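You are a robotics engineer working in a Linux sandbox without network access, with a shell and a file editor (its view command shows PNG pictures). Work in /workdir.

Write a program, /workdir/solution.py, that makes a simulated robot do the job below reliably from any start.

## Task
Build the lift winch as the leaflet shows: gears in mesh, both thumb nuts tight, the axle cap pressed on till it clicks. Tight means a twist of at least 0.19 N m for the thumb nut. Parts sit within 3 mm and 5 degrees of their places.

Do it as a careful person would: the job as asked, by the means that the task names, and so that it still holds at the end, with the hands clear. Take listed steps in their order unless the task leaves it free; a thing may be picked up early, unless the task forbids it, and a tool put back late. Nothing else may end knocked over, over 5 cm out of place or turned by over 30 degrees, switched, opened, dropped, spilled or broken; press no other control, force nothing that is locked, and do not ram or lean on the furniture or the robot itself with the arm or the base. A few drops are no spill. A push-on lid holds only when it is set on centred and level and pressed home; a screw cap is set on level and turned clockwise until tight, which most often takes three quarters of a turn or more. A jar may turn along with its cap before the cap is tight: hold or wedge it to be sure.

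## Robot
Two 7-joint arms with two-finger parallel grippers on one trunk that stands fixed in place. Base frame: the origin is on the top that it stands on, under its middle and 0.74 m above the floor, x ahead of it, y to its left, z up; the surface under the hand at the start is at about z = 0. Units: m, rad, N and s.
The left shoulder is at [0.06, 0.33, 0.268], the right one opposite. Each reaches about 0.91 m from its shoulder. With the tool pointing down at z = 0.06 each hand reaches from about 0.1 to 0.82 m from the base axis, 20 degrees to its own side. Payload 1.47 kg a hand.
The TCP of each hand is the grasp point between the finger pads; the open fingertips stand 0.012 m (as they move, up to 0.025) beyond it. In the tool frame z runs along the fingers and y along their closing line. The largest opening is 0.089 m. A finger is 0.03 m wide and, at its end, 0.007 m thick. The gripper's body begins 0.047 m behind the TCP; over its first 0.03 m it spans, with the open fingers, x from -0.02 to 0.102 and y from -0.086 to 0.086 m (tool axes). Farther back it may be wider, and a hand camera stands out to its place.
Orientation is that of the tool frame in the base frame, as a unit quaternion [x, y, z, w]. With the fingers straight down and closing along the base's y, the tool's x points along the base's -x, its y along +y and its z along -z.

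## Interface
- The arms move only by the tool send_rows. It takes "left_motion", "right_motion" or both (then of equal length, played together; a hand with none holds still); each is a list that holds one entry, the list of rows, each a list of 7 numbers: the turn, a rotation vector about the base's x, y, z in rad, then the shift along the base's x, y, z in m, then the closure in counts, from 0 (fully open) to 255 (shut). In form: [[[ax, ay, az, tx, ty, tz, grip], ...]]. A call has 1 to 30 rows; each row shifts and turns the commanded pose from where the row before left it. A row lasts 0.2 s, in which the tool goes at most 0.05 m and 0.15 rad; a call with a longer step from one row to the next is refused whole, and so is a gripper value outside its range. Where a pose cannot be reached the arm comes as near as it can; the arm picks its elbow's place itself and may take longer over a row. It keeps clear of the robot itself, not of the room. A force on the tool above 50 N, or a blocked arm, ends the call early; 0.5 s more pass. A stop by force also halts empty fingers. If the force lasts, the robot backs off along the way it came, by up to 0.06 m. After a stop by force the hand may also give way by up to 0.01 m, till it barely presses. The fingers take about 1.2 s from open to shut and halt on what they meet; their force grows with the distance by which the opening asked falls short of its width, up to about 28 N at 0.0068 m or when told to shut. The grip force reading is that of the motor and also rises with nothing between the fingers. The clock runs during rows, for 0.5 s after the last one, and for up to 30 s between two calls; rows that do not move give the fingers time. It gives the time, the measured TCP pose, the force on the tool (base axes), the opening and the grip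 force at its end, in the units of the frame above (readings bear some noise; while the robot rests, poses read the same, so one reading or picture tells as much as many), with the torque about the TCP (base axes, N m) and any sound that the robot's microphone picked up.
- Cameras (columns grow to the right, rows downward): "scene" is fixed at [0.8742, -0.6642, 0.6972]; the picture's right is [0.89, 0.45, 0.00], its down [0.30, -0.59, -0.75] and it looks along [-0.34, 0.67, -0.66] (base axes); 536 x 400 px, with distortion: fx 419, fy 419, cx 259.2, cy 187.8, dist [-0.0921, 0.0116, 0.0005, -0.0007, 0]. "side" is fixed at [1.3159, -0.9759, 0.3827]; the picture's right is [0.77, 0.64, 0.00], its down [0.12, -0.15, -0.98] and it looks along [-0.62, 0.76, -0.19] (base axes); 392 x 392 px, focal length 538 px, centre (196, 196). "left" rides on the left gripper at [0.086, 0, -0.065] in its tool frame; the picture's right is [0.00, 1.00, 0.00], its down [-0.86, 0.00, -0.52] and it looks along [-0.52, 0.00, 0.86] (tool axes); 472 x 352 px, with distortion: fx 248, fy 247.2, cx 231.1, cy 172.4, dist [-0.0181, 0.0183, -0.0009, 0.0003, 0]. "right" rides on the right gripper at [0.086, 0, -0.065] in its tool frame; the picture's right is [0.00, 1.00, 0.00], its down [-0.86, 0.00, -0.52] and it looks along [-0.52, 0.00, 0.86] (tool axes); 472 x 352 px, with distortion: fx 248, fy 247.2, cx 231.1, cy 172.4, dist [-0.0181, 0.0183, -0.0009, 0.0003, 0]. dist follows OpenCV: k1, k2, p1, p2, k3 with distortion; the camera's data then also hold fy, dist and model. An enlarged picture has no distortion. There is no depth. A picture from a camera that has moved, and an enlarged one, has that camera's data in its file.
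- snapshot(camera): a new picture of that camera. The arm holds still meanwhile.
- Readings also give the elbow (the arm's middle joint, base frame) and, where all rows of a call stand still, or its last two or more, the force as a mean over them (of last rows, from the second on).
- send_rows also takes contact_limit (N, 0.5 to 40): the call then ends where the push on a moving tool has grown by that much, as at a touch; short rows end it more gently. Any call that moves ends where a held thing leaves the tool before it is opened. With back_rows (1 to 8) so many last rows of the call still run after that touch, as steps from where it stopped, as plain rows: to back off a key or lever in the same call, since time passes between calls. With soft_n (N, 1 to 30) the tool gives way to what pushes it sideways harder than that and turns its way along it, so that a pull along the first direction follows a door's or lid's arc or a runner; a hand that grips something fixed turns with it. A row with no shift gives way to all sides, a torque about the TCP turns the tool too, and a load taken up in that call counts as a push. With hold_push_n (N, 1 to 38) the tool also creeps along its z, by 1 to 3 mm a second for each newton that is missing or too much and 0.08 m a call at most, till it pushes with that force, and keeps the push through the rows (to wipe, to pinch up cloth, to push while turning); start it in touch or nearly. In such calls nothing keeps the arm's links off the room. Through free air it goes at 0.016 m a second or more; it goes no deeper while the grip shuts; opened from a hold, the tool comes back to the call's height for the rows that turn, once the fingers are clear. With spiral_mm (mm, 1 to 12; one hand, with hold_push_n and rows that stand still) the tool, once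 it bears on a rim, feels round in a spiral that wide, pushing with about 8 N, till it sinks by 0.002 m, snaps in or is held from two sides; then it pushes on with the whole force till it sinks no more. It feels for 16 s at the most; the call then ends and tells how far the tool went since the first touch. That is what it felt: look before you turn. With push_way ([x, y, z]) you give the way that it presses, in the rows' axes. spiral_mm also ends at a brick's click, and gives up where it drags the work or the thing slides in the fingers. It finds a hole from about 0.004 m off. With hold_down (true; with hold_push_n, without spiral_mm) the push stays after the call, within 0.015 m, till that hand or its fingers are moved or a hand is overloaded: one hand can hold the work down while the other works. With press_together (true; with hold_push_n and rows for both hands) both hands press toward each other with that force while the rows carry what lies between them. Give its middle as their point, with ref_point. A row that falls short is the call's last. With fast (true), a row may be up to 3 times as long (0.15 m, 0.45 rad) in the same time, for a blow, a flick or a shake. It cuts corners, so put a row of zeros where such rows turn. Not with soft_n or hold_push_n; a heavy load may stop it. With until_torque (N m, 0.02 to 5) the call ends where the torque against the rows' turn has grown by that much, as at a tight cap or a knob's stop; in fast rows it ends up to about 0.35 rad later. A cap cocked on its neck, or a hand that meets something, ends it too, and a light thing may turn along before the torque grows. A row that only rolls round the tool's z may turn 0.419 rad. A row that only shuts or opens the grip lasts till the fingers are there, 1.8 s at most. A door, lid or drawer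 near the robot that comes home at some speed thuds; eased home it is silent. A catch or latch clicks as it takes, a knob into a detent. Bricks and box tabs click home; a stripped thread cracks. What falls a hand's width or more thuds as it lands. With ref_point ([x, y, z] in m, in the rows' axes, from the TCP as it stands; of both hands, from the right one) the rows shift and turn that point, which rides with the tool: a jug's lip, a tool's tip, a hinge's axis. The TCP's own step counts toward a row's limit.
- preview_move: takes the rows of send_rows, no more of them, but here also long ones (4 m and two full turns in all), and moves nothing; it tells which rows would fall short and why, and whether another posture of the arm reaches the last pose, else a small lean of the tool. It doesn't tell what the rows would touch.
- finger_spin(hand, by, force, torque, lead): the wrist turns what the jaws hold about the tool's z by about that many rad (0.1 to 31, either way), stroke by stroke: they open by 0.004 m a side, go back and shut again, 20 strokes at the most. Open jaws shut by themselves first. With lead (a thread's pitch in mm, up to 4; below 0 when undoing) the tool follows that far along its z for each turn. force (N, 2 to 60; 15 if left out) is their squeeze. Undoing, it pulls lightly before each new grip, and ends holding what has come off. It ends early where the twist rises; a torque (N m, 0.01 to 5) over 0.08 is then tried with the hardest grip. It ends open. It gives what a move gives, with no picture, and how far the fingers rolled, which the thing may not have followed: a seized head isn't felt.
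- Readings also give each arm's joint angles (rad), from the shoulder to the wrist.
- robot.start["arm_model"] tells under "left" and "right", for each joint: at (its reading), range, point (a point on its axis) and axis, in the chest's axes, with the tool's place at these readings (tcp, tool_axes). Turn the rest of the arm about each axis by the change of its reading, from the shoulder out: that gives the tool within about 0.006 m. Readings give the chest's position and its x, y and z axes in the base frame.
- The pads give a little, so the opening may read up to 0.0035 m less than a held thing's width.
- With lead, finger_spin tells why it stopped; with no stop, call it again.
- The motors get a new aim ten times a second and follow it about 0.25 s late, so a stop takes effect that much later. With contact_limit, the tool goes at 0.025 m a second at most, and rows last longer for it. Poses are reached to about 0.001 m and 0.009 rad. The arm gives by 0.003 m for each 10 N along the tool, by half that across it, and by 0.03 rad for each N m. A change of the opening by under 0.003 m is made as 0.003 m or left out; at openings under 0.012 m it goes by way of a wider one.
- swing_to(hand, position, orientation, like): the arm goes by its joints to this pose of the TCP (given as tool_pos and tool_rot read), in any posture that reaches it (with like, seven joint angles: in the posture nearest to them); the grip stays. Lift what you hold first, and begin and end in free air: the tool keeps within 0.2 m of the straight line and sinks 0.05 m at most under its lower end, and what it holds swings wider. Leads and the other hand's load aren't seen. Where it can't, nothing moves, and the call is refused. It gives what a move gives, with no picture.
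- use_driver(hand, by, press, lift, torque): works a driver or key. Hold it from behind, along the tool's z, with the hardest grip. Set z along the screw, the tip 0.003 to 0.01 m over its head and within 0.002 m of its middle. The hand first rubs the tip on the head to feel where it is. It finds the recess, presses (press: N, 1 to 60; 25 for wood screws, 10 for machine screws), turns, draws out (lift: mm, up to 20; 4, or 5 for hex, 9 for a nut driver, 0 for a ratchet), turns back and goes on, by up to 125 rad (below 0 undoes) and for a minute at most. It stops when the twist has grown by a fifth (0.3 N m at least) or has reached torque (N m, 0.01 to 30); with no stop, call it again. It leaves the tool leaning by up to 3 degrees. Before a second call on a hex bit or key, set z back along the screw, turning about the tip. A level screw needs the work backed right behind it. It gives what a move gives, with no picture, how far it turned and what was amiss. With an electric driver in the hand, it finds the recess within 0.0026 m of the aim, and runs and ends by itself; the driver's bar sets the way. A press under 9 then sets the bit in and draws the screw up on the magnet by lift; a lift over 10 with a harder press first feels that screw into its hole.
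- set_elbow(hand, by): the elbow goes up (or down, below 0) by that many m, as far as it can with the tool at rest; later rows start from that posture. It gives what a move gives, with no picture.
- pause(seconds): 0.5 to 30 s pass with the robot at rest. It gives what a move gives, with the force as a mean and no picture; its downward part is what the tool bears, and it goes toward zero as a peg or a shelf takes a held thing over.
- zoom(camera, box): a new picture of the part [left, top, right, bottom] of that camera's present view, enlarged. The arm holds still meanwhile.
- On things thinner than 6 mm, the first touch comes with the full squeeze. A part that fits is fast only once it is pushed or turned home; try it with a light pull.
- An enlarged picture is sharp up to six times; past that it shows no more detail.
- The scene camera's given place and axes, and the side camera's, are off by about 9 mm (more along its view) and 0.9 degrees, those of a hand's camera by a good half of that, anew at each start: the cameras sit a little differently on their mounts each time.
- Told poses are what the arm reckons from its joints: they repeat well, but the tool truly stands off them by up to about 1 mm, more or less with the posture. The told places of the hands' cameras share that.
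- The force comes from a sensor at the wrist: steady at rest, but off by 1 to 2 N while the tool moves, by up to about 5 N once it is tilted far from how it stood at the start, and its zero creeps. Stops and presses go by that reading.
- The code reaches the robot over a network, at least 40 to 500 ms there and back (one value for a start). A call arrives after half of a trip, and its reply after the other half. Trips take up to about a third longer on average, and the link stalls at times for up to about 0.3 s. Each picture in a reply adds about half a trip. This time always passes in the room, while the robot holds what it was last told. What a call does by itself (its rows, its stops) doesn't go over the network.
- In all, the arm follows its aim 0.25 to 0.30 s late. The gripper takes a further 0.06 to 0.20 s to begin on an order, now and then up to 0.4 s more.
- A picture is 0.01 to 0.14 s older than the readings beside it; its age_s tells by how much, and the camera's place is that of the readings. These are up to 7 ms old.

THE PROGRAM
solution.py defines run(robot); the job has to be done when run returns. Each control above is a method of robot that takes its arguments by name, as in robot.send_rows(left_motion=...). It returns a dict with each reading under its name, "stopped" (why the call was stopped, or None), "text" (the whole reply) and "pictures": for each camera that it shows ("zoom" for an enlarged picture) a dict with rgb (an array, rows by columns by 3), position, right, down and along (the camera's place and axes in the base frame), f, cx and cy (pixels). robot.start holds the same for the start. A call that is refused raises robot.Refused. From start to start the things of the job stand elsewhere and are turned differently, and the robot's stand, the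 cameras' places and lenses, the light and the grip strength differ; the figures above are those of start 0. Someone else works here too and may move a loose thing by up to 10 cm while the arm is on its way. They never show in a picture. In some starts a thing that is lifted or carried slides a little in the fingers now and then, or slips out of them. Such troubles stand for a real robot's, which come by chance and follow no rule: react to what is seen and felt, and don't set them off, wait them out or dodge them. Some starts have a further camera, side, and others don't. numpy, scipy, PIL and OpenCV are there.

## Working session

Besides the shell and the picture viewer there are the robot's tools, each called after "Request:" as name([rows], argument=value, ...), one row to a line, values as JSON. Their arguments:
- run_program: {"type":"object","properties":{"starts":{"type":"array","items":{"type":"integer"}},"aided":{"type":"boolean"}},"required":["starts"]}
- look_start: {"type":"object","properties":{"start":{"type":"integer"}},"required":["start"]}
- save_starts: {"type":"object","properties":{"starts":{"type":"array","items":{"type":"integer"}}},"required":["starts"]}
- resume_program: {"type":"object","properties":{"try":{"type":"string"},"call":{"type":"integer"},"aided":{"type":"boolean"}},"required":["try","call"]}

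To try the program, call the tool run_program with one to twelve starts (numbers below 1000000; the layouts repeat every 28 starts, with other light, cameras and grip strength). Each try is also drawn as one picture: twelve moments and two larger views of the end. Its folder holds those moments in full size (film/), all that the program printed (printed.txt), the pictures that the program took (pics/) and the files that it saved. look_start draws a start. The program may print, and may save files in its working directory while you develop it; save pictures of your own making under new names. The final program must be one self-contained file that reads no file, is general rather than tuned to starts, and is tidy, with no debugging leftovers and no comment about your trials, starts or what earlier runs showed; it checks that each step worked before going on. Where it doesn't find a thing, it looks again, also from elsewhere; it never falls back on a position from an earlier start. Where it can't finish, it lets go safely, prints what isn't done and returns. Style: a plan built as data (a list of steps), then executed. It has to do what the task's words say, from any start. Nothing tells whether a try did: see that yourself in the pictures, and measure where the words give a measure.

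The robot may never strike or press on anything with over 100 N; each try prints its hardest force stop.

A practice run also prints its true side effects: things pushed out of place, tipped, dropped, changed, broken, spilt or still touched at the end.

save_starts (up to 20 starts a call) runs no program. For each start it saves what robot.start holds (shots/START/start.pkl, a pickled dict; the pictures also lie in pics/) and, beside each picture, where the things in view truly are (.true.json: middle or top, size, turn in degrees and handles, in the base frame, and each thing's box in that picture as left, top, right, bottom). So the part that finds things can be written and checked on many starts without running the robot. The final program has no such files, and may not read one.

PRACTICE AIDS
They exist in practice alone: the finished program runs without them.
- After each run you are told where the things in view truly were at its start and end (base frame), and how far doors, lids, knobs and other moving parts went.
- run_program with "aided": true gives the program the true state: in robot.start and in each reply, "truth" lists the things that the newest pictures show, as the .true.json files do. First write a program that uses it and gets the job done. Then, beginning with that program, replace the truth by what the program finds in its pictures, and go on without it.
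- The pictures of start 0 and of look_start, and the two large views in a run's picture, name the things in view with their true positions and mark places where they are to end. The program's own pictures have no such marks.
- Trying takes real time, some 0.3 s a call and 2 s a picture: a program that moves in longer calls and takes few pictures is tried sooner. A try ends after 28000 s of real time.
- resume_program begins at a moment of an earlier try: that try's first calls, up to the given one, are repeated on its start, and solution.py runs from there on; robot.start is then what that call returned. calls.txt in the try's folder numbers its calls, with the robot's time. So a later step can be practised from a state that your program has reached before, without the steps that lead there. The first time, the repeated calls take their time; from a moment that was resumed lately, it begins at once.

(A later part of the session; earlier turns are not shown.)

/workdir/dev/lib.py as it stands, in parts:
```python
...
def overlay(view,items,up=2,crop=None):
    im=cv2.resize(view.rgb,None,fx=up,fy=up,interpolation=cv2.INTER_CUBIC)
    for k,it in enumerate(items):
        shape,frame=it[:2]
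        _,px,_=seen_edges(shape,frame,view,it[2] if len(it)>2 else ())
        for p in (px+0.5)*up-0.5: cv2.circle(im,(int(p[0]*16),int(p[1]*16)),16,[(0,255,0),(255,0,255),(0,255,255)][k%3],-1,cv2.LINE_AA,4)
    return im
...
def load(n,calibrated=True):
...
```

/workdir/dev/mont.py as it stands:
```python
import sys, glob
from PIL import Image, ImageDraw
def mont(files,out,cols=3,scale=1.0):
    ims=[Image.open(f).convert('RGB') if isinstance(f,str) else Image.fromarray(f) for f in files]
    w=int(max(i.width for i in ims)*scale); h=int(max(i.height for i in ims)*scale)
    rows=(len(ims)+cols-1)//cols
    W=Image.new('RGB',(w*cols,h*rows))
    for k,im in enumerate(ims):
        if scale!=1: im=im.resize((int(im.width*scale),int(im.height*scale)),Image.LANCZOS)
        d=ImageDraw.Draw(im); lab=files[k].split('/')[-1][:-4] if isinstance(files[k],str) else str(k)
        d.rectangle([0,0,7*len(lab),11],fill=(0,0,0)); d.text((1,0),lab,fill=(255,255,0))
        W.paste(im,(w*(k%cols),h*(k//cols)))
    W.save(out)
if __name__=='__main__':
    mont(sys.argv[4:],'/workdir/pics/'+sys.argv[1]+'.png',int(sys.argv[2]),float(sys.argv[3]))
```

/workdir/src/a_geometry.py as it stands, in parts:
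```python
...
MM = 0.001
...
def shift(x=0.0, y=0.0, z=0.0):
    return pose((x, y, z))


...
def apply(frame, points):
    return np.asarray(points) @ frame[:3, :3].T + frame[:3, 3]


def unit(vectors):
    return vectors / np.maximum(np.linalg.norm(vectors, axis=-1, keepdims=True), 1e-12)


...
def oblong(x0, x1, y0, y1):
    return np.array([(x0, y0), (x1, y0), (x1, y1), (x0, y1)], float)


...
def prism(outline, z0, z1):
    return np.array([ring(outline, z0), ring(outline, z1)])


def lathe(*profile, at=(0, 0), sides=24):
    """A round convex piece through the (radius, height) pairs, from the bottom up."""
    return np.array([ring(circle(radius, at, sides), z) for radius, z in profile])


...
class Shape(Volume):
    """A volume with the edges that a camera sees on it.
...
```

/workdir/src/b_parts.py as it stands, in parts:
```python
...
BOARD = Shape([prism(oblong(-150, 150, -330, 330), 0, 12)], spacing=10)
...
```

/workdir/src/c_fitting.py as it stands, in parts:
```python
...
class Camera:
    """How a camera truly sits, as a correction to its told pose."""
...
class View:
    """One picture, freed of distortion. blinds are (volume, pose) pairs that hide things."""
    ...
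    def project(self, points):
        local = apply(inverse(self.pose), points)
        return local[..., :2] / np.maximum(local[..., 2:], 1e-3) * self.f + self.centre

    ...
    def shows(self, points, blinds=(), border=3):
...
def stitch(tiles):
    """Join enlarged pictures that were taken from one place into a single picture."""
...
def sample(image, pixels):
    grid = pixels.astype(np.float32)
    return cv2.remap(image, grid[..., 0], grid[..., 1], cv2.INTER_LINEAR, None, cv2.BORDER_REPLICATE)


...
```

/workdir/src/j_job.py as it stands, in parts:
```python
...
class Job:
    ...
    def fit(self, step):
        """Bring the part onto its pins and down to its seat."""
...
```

```bash
cd /workdir && cat > dev/pc.py <<'EOF'
import glob,sys
from mont import mont
def pics(run):
    P=sorted((int(f.split('/')[-1].split('_')[0]),f) for f in glob.glob(f'/workdir/runs/{run}/pics/*.png'))
    P=[f for n,f in P if n>0]
    C=[int(l.split()[0]) for l in open(f'/workdir/runs/{run}/calls.txt') if l.split()[3] in('zoom','snapshot')]
    return dict(zip(C,P)) if len(C)==len(P) else print('mismatch',len(C),len(P)) or dict(zip(C[::-1],P[::-1]))
if __name__=='__main__':
    D=pics(sys.argv[1]); a,b=int(sys.argv[2]),int(sys.argv[3]); cs=[c for c in sorted(D) if a<=c<=b]
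    print([(c,D[c].split('/')[-1][:-9]) for c in cs])
    mont([D[c] for c in cs],'/workdir/pics/pc.png',int(sys.argv[4]),float(sys.argv[5]))
EOF
cd dev && python pc.py 037_start17 561 647 5 0.72
```

```text
[(561, '611'), (563, '613'), (565, '615'), (567, '617'), (571, '621'), (579, '629'), (580, '630'), (588, '639'), (589, '640'), (591, '642'), (593, '644'), (595, '646'), (597, '648'), (599, '650'), (601, '652'), (605, '656'), (613, '664'), (614, '665'), (647, '699')]
```

View /workdir/pics/pc.png

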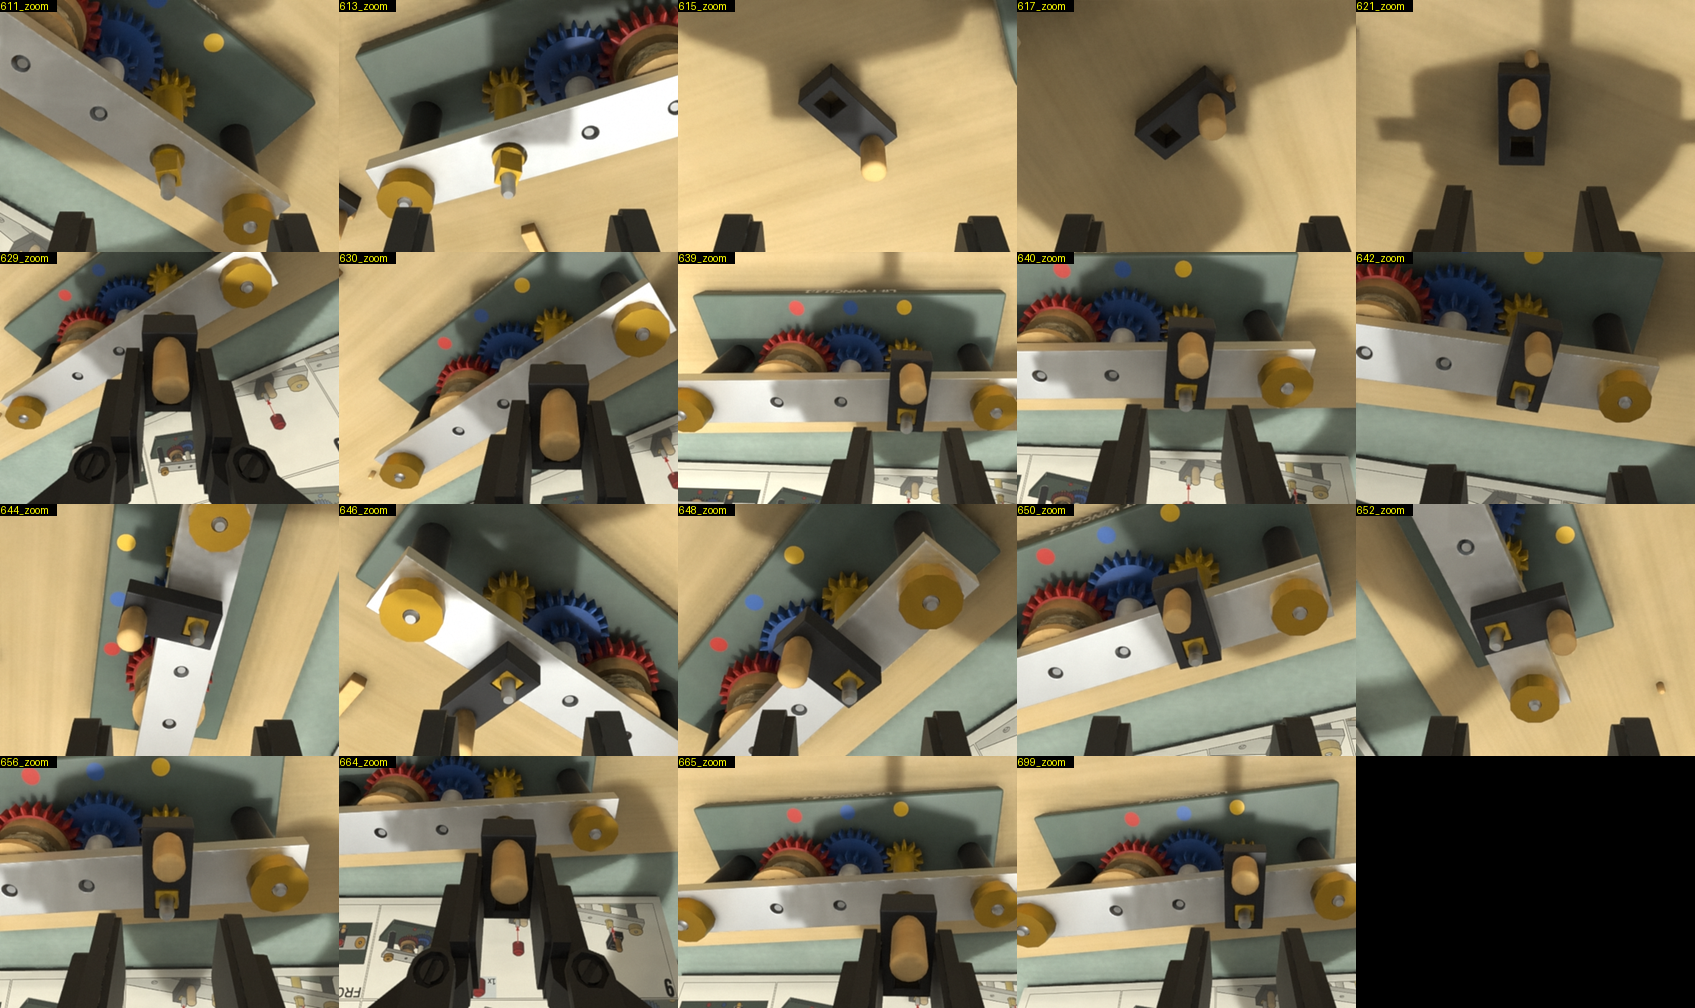

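```bash
cd /workdir/dev && tail -110 ../runs/037_start18/calls.txt | awk '{printf "%s:%s ", $1,substr($4,1,4)}'; echo; python pc.py 037_start18 455 592 8 0.45 | cut -c1-1500
```

```text
493:zoom 494:zoom 495:zoom 496:swin 497:swin 498:zoom 499:swin 500:zoom 501:swin 502:zoom 503:swin 504:zoom 505:send 506:swin 507:send 508:zoom 509:send 510:send 511:swin 512:swin 513:zoom 514:zoom 515:zoom 516:zoom 517:zoom 518:zoom 519:swin 520:swin 521:zoom 522:zoom 523:zoom 524:zoom 525:zoom 526:zoom 527:swin 528:zoom 529:zoom 530:zoom 531:zoom 532:zoom 533:zoom 534:swin 535:swin 536:zoom 537:zoom 538:zoom 539:zoom 540:zoom 541:zoom 542:swin 543:swin 544:zoom 545:zoom 546:zoom 547:zoom 548:zoom 549:zoom 550:swin 551:zoom 552:zoom 553:zoom 554:zoom 555:zoom 556:zoom 557:swin 558:swin 559:zoom 560:swin 561:zoom 562:swin 563:zoom 564:swin 565:zoom 566:send 567:swin 568:send 569:zoom 570:send 571:send 572:send 573:send 574:send 575:swin 576:swin 577:send 578:zoom 579:zoom 580:send 581:send 582:send 583:send 584:send 585:send 586:zoom 587:zoom 588:send 589:swin 590:swin 591:zoom 592:send 593:send 594:send 595:send 596:send 597:send 598:send 599:send 600:zoom 601:zoom 602:swin 
[(455, '504'), (456, '505'), (457, '506'), (460, '509'), (461, '510'), (462, '511'), (463, '512'), (464, '513'), (465, '514'), (467, '516'), (468, '517'), (469, '518'), (470, '519'), (471, '520'), (472, '521'), (475, '524'), (476, '525'), (477, '526'), (478, '527'), (479, '528'), (480, '529'), (483, '532'), (484, '533'), (485, '534'), (486, '535'), (487, '536'), (488, '537'), (490, '539'), (491, '540'), (492, '541'), (493, '542'), (494, '543'), (495, '544'), (498, '547'), (500, '549'), (502, '552'), (504, '554'), (508, '558'), (513, '563'), (514, '564'), (515, '565'), (516, '566'), (517, '567'), (518, '568'), (521,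 '571'), (522, '572'), (523, '573'), (524, '574'), (525, '575'), (526, '576'), (528, '578'), (529, '579'), (530, '580'), (531, '581'), (532, '582'), (533, '583'), (536, '586'), (537, '587'), (538, '588'), (539, '589'), (540, '590'), (541, '591'), (544, '594'), (545, '595'), (546, '596'), (547, '597'), (548, '598'), (549, '599'), (551, '601'), (552, '602'), (553, '603'), (554, '604'), (555, '605'), (556, '606'), (559, '610'), (561, '612'), (563, '614'), (565, '616'), (569, '620'), (578, '629'), (579, '630'), (586, '637'), (587, '638'), (591, '643')]
```

```bash
cd /workdir/dev && python - <<'EOF'
from pc import *
import json
D=pics('037_start18'); cs=[c for c in sorted(D) if 436<=c<=456 or 498<=c<=508 or 559<=c<=569]; print(cs)
cs=[c for c in cs if not 450<c<457]
for c in cs: d=json.load(open(D[c][:-4]+'.json')); print(c,d['position'],d['along'],d['right'])
mont([D[c] for c in cs],'/workdir/pics/pc.png',5,.72)
EOF
sed -n 436,456p ../runs/037_start18/calls.txt | tr '\n' ';'
```

```text
[438, 439, 441, 443, 447, 452, 453, 454, 455, 456, 498, 500, 502, 504, 508, 559, 561, 563, 565, 569]
438 [0.56, -0.1075, 0.2171] [-0.5395, -0.0035, -0.842] [0.0089, -1.0, -0.0015]
439 [0.5601, -0.1077, 0.2171] [-0.5394, -0.0032, -0.8421] [0.0084, -1.0, -0.0016]
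441 [0.8019, -0.091, 0.2696] [-0.4098, 0.1457, -0.9005] [-0.3425, -0.9396, 0.0039]
443 [0.636, -0.1818, 0.2128] [0.1973, 0.544, -0.8155] [-0.9388, 0.3445, 0.0028]
447 [0.7789, -0.0539, 0.1275] [-0.5152, 0.0478, -0.8557] [-0.0911, -0.9958, -0.0008]
498 [0.6675, 0.0753, 0.2724] [0.0752, -0.4263, -0.9015] [0.9853, 0.1708, 0.0015]
500 [0.5454, -0.0707, 0.2135] [0.5707, 0.1008, -0.8149] [-0.1725, 0.985, 0.0011]
502 [0.5486, -0.0693, 0.2136] [0.5708, 0.0997, -0.8151] [-0.1701, 0.9854, 0.0014]
504 [0.6707, 0.075, 0.272] [0.0747, -0.4267, -0.9014] [0.9845, 0.1752, -0.0013]
508 [0.7798, -0.0387, 0.128] [-0.5165, -0.0424, -0.8552] [0.0833, -0.9966, -0.0008]
559 [0.668, 0.0748, 0.2709] [0.0704, -0.4272, -0.9014] [0.9843, 0.176, -0.0064]
561 [0.5452, -0.0704, 0.2132] [0.5724, 0.1028, -0.8134] [-0.175, 0.9845, 0.0012]
563 [0.5471, -0.0697, 0.2131] [0.5724, 0.1019, -0.8137] [-0.1738, 0.9848, 0.0011]
565 [0.6698, 0.075, 0.271] [0.0737, -0.4301, -0.8998] [0.9847, 0.1745, -0.0028]
569 [0.7797, -0.0429, 0.1281] [-0.5177, -0.0189, -0.8554] [0.0401, -0.9992, -0.0023]
436 859.1 s send_rows;437 860.2 s send_rows;438 860.2 s zoom;439 860.4 s zoom;440 863.2 s swing_to;441 863.2 s zoom;442 865.8 s swing_to;443 865.9 s zoom;444 868.5 s send_rows;445 871.3 s swing_to;446 875.5 s send_rows;447 875.6 s zoom;448 877.6 s send_rows;449 882.9 s send_rows;450 885.4 s swing_to;451 887.8 s swing_to;452 887.9 s zoom;453 888.0 s zoom;454 888.0 s zoom;455 888.1 s zoom;456 888.2 s zoom;
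```

View /workdir/pics/pc.png

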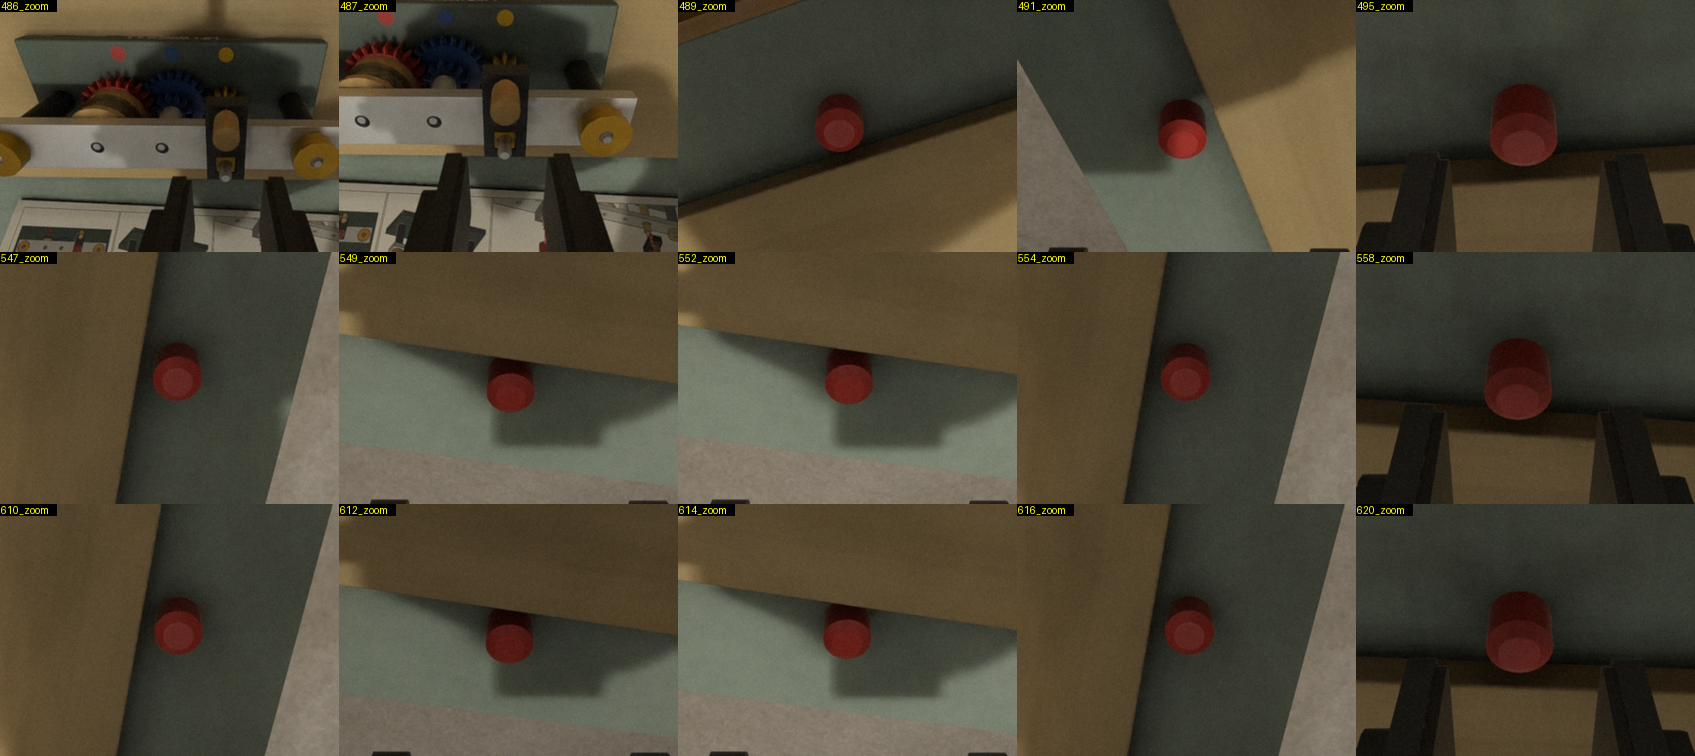

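```bash
cd /workdir/dev && cat > pc2.py <<'EOF'
from pc import *
import json
run=sys.argv[1]; D=pics(run); a,b=int(sys.argv[2]),int(sys.argv[3])
cs=[c for c in sorted(D) if a<=c<=b]
runs=[]
for c in cs:
    if runs and runs[-1][-1]==c-1: runs[-1].append(c)
    else: runs.append([c])
cs=[c for r in runs if len(r)<5 for c in r]
print([(c,D[c].split('/')[-1][:-9]) for c in cs])
mont([D[c] for c in cs],'/workdir/pics/'+(sys.argv[6] if len(sys.argv)>6 else 'pc')+'.png',int(sys.argv[4]),float(sys.argv[5]))
EOF
grep -n finger_spin ../runs/037_start14/calls.txt | tail -1; grep -n finger_spin ../runs/037_start16/calls.txt | tail -1; python pc2.py 037_start14 $(grep finger_spin ../runs/037_start14/calls.txt | tail -1 | cut -d' ' -f1) 675 7 0.55 pc;  python pc2.py 037_start16 $(grep finger_spin ../runs/037_start16/calls.txt | tail -1 | cut -d' ' -f1) 860 7 0.55 pc2
```

```text
407:407 970.6 s finger_spin
596:596 1062.4 s finger_spin
[(410, '462'), (411, '463'), (414, '466'), (416, '468'), (420, '472'), (423, '475'), (427, '480'), (433, '486'), (484, '538'), (487, '541'), (489, '544'), (491, '546'), (495, '550'), (546, '602'), (548, '604'), (550, '606'), (553, '609'), (555, '611'), (557, '614'), (561, '618'), (612, '670'), (615, '673'), (617, '675'), (619, '677'), (623, '681'), (629, '687'), (636, '694'), (638, '696'), (643, '702'), (652, '711'), (653, '712'), (661, '720'), (662, '721'), (665, '724'), (668, '727'), (673, '732')]
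[(599, '654'), (600, '655'), (603, '658'), (605, '660'), (607, '662'), (609, '664'), (613, '668'), (668, '724'), (670, '726'), (672, '728'), (674, '730'), (678, '734'), (730, '787'), (732, '789'), (734, '791'), (736, '793'), (738, '795'), (740, '797'), (744, '802'), (796, '854'), (799, '857'), (801, '859'), (803, '861'), (807, '866'), (813, '872'), (819, '878'), (822, '881'), (827, '886'), (836, '895'), (837, '896'), (845, '904'), (846, '905'), (849, '909'), (851, '911'), (855, '915')]
```

View /workdir/pics/pc.png

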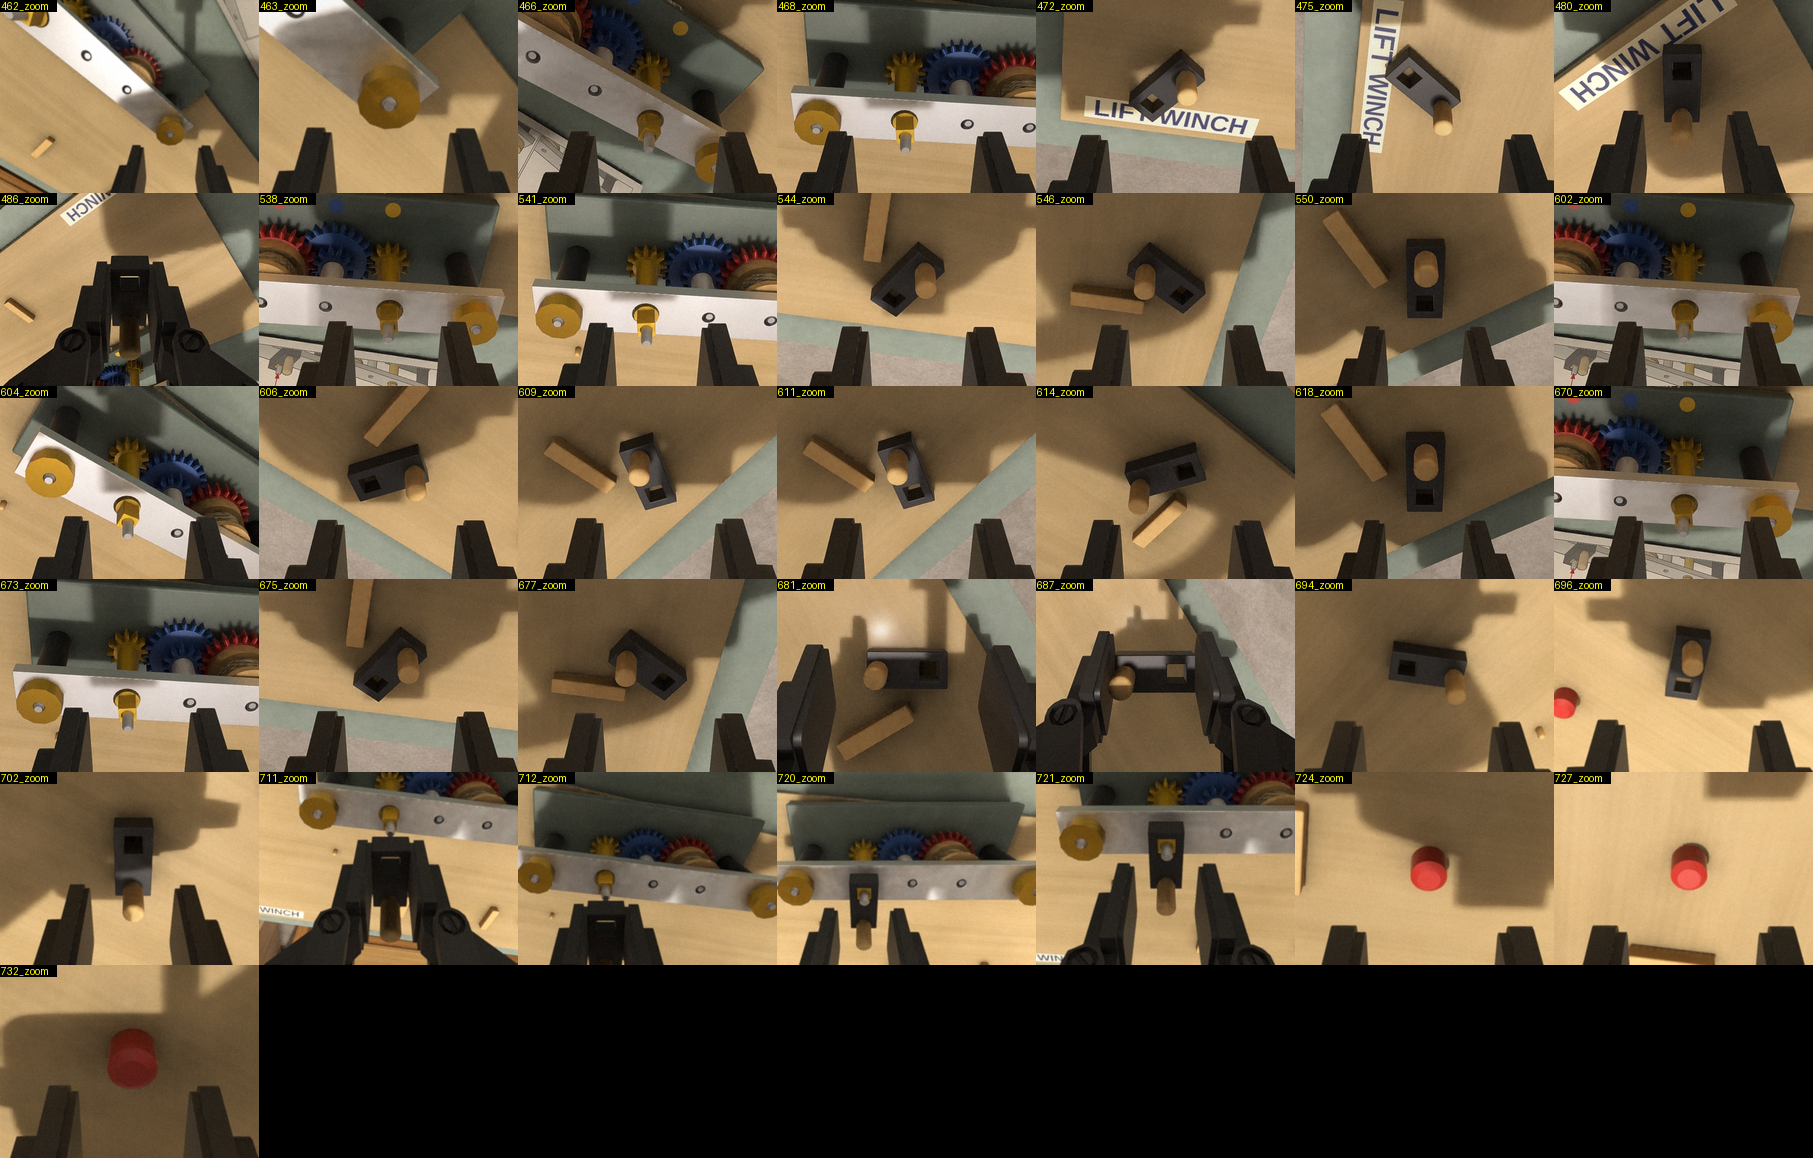

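View /workdir/pics/pc2.png

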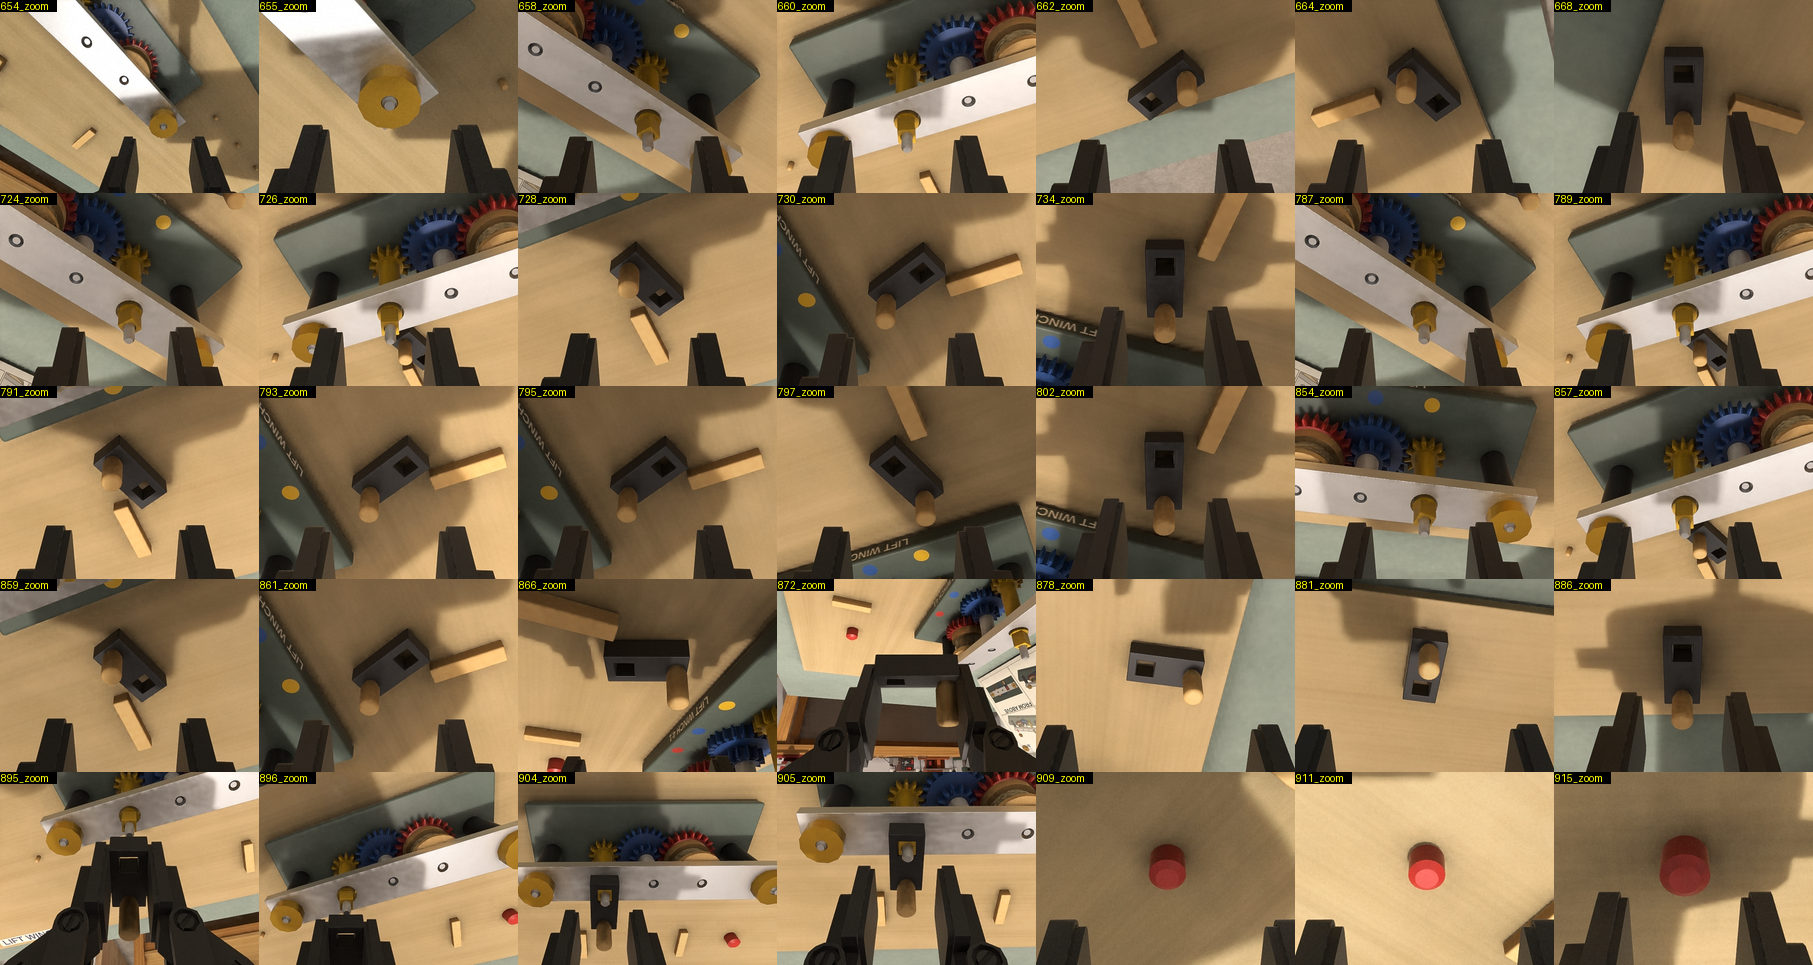

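```bash
cd /workdir/dev && export OMP_NUM_THREADS=1 OPENBLAS_NUM_THREADS=1 && cat > t_board.py <<'EOF'
from lib import *
from pc import pics
import json
def rd(f):
    d=json.load(open(f[:-4]+'.json')); d['rgb']=cv2.imread(f)[...,::-1].copy(); return d
def panos(run,a,b):
    D=pics(run); cs=[c for c in sorted(D) if a<=c<=b]; runs=[]
    for c in cs:
        if runs and runs[-1][-1]==c-1: runs[-1].append(c)
        else: runs.append([c])
    return [View(stitch([rd(D[c]) for c in r]),Camera((10,2))) for r in runs if len(r)==6]
def rect(run,a,b,F):
    V=panos(run,a,b); out=[]
    xs,ys=np.arange(-160,160,.5)*MM,np.arange(-340,340,.5)*MM
    P=apply(F,np.stack([*np.meshgrid(xs,ys,indexing='ij'),np.full((len(xs),len(ys)),12*MM)],-1))
    for v in V:
        fit(BOARD,F,[v],(12,8,5,3,1.5,.8),leeway=(.001,.001),camera=v.camera)
        px=v.project(P); im=sample(v.rgb,px).astype(float); im[((px<0)|(px>v.size-1)).any(-1)]=np.nan; out.append(im)
    return V,np.nan_to_num(np.nanmedian(out,0)).astype(np.uint8)
if __name__=='__main__':
    V,a=rect('037_start17',845,921,shift(.525,-.07)); V,b=rect('037_start14',560,612,shift(.545,-.072))
    cv2.imwrite('../pics/board.png',np.vstack([a,b])[...,::-1])
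EOF
python t_board.py 2>&1 | grep -v Warn
```

```text
(no output)
```

View /workdir/pics/board.png

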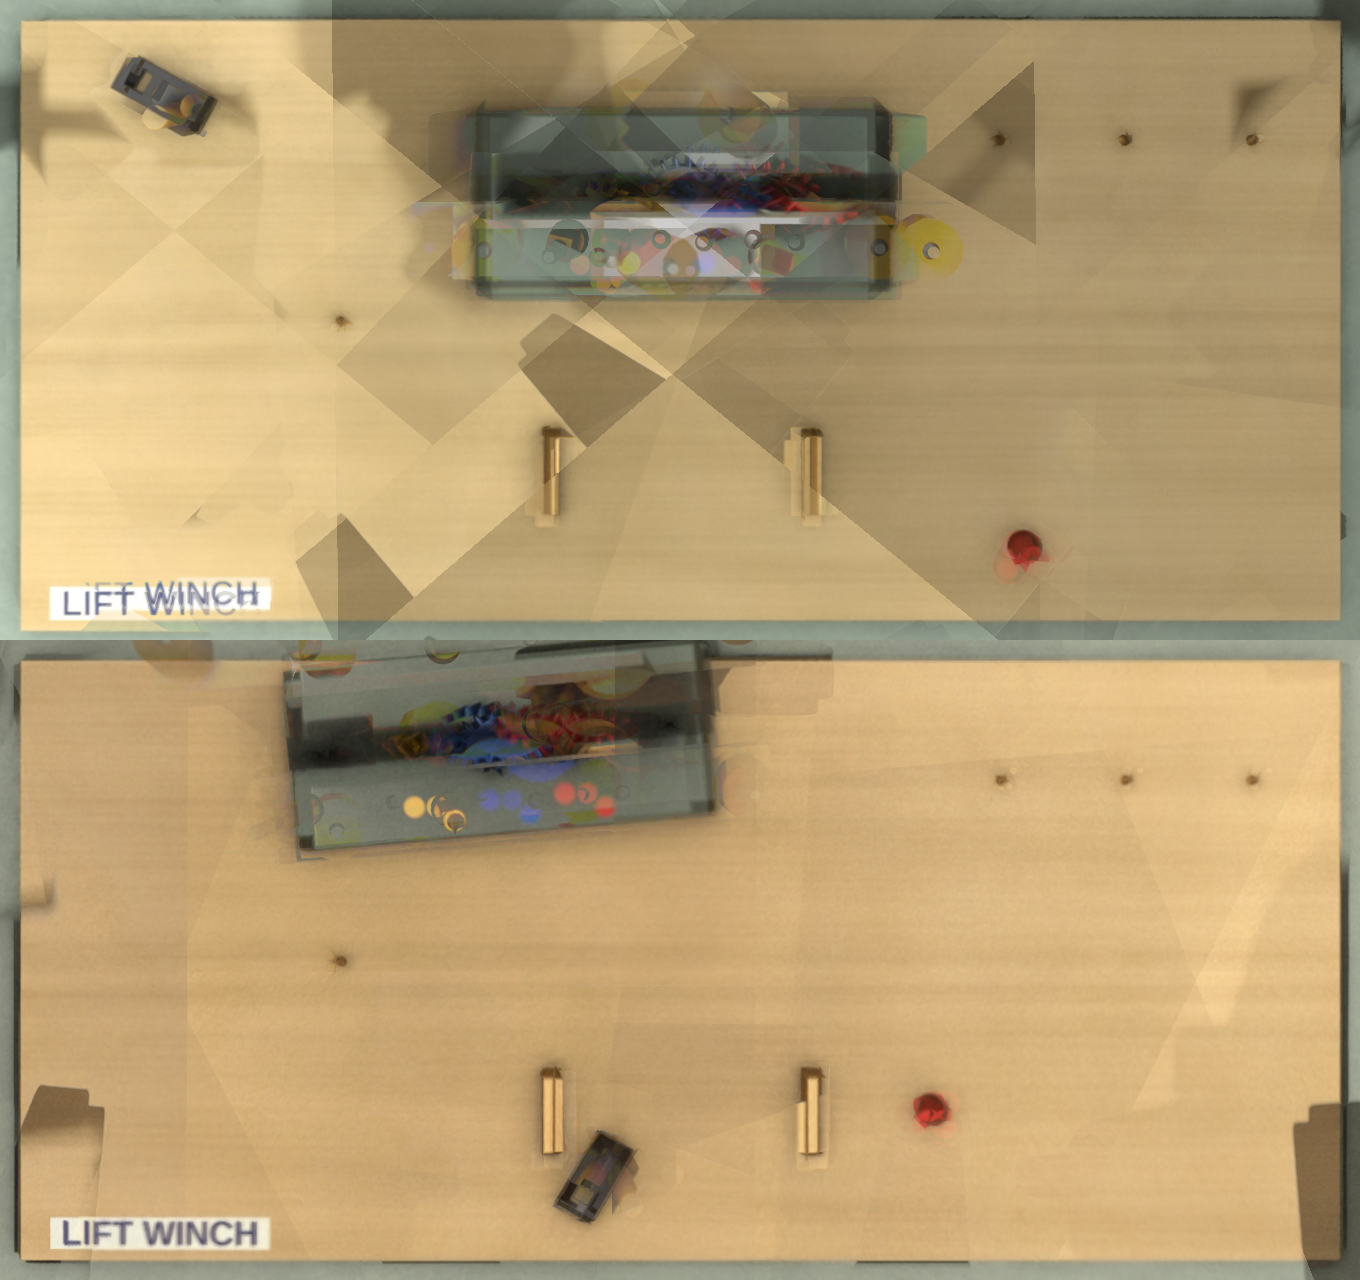

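```bash
cd /workdir/dev && export OMP_NUM_THREADS=1 OPENBLAS_NUM_THREADS=1 && cat > tmp.py <<'EOF'
from t_board import *
F=shift(.545,-.072); V=panos('037_start14',560,612)
for v in V: fit(BOARD,F,[v],(12,8,5,3,1.5,.8),leeway=(.001,.001),camera=v.camera)
ims=[]
def items(h): return Shape([lathe((2.7,12),(2.7,12+h),at=at,sides=12) for at in ((0,-170),(-90,160),(-90,223),(-90,286))]+[prism(oblong(54,96,y-5,y+5),12,21) for y in (-65,65)],spacing=1.5)
for p in ((0,-170,17),(-90,160,17),(-90,286,17),(75,65,17)):
    P=apply(F,np.array(p)*MM); vs=[v for v in V if v.shows([P],border=50)[0]]
    vs=sorted(vs,key=lambda v:(unit(v.eye-P))[2])[:3]
    for v in vs:
        im=overlay(v,[(items(10),F)],up=4); c=(v.project(P)*4).astype(int); r=190
        ims.append(cv2.getRectSubPix(im,(2*r,2*r),(float(c[0]),float(c[1]))))
mont(ims,'../pics/pc.png',6,.7)
EOF
python tmp.py
```

```text
(no output)
```

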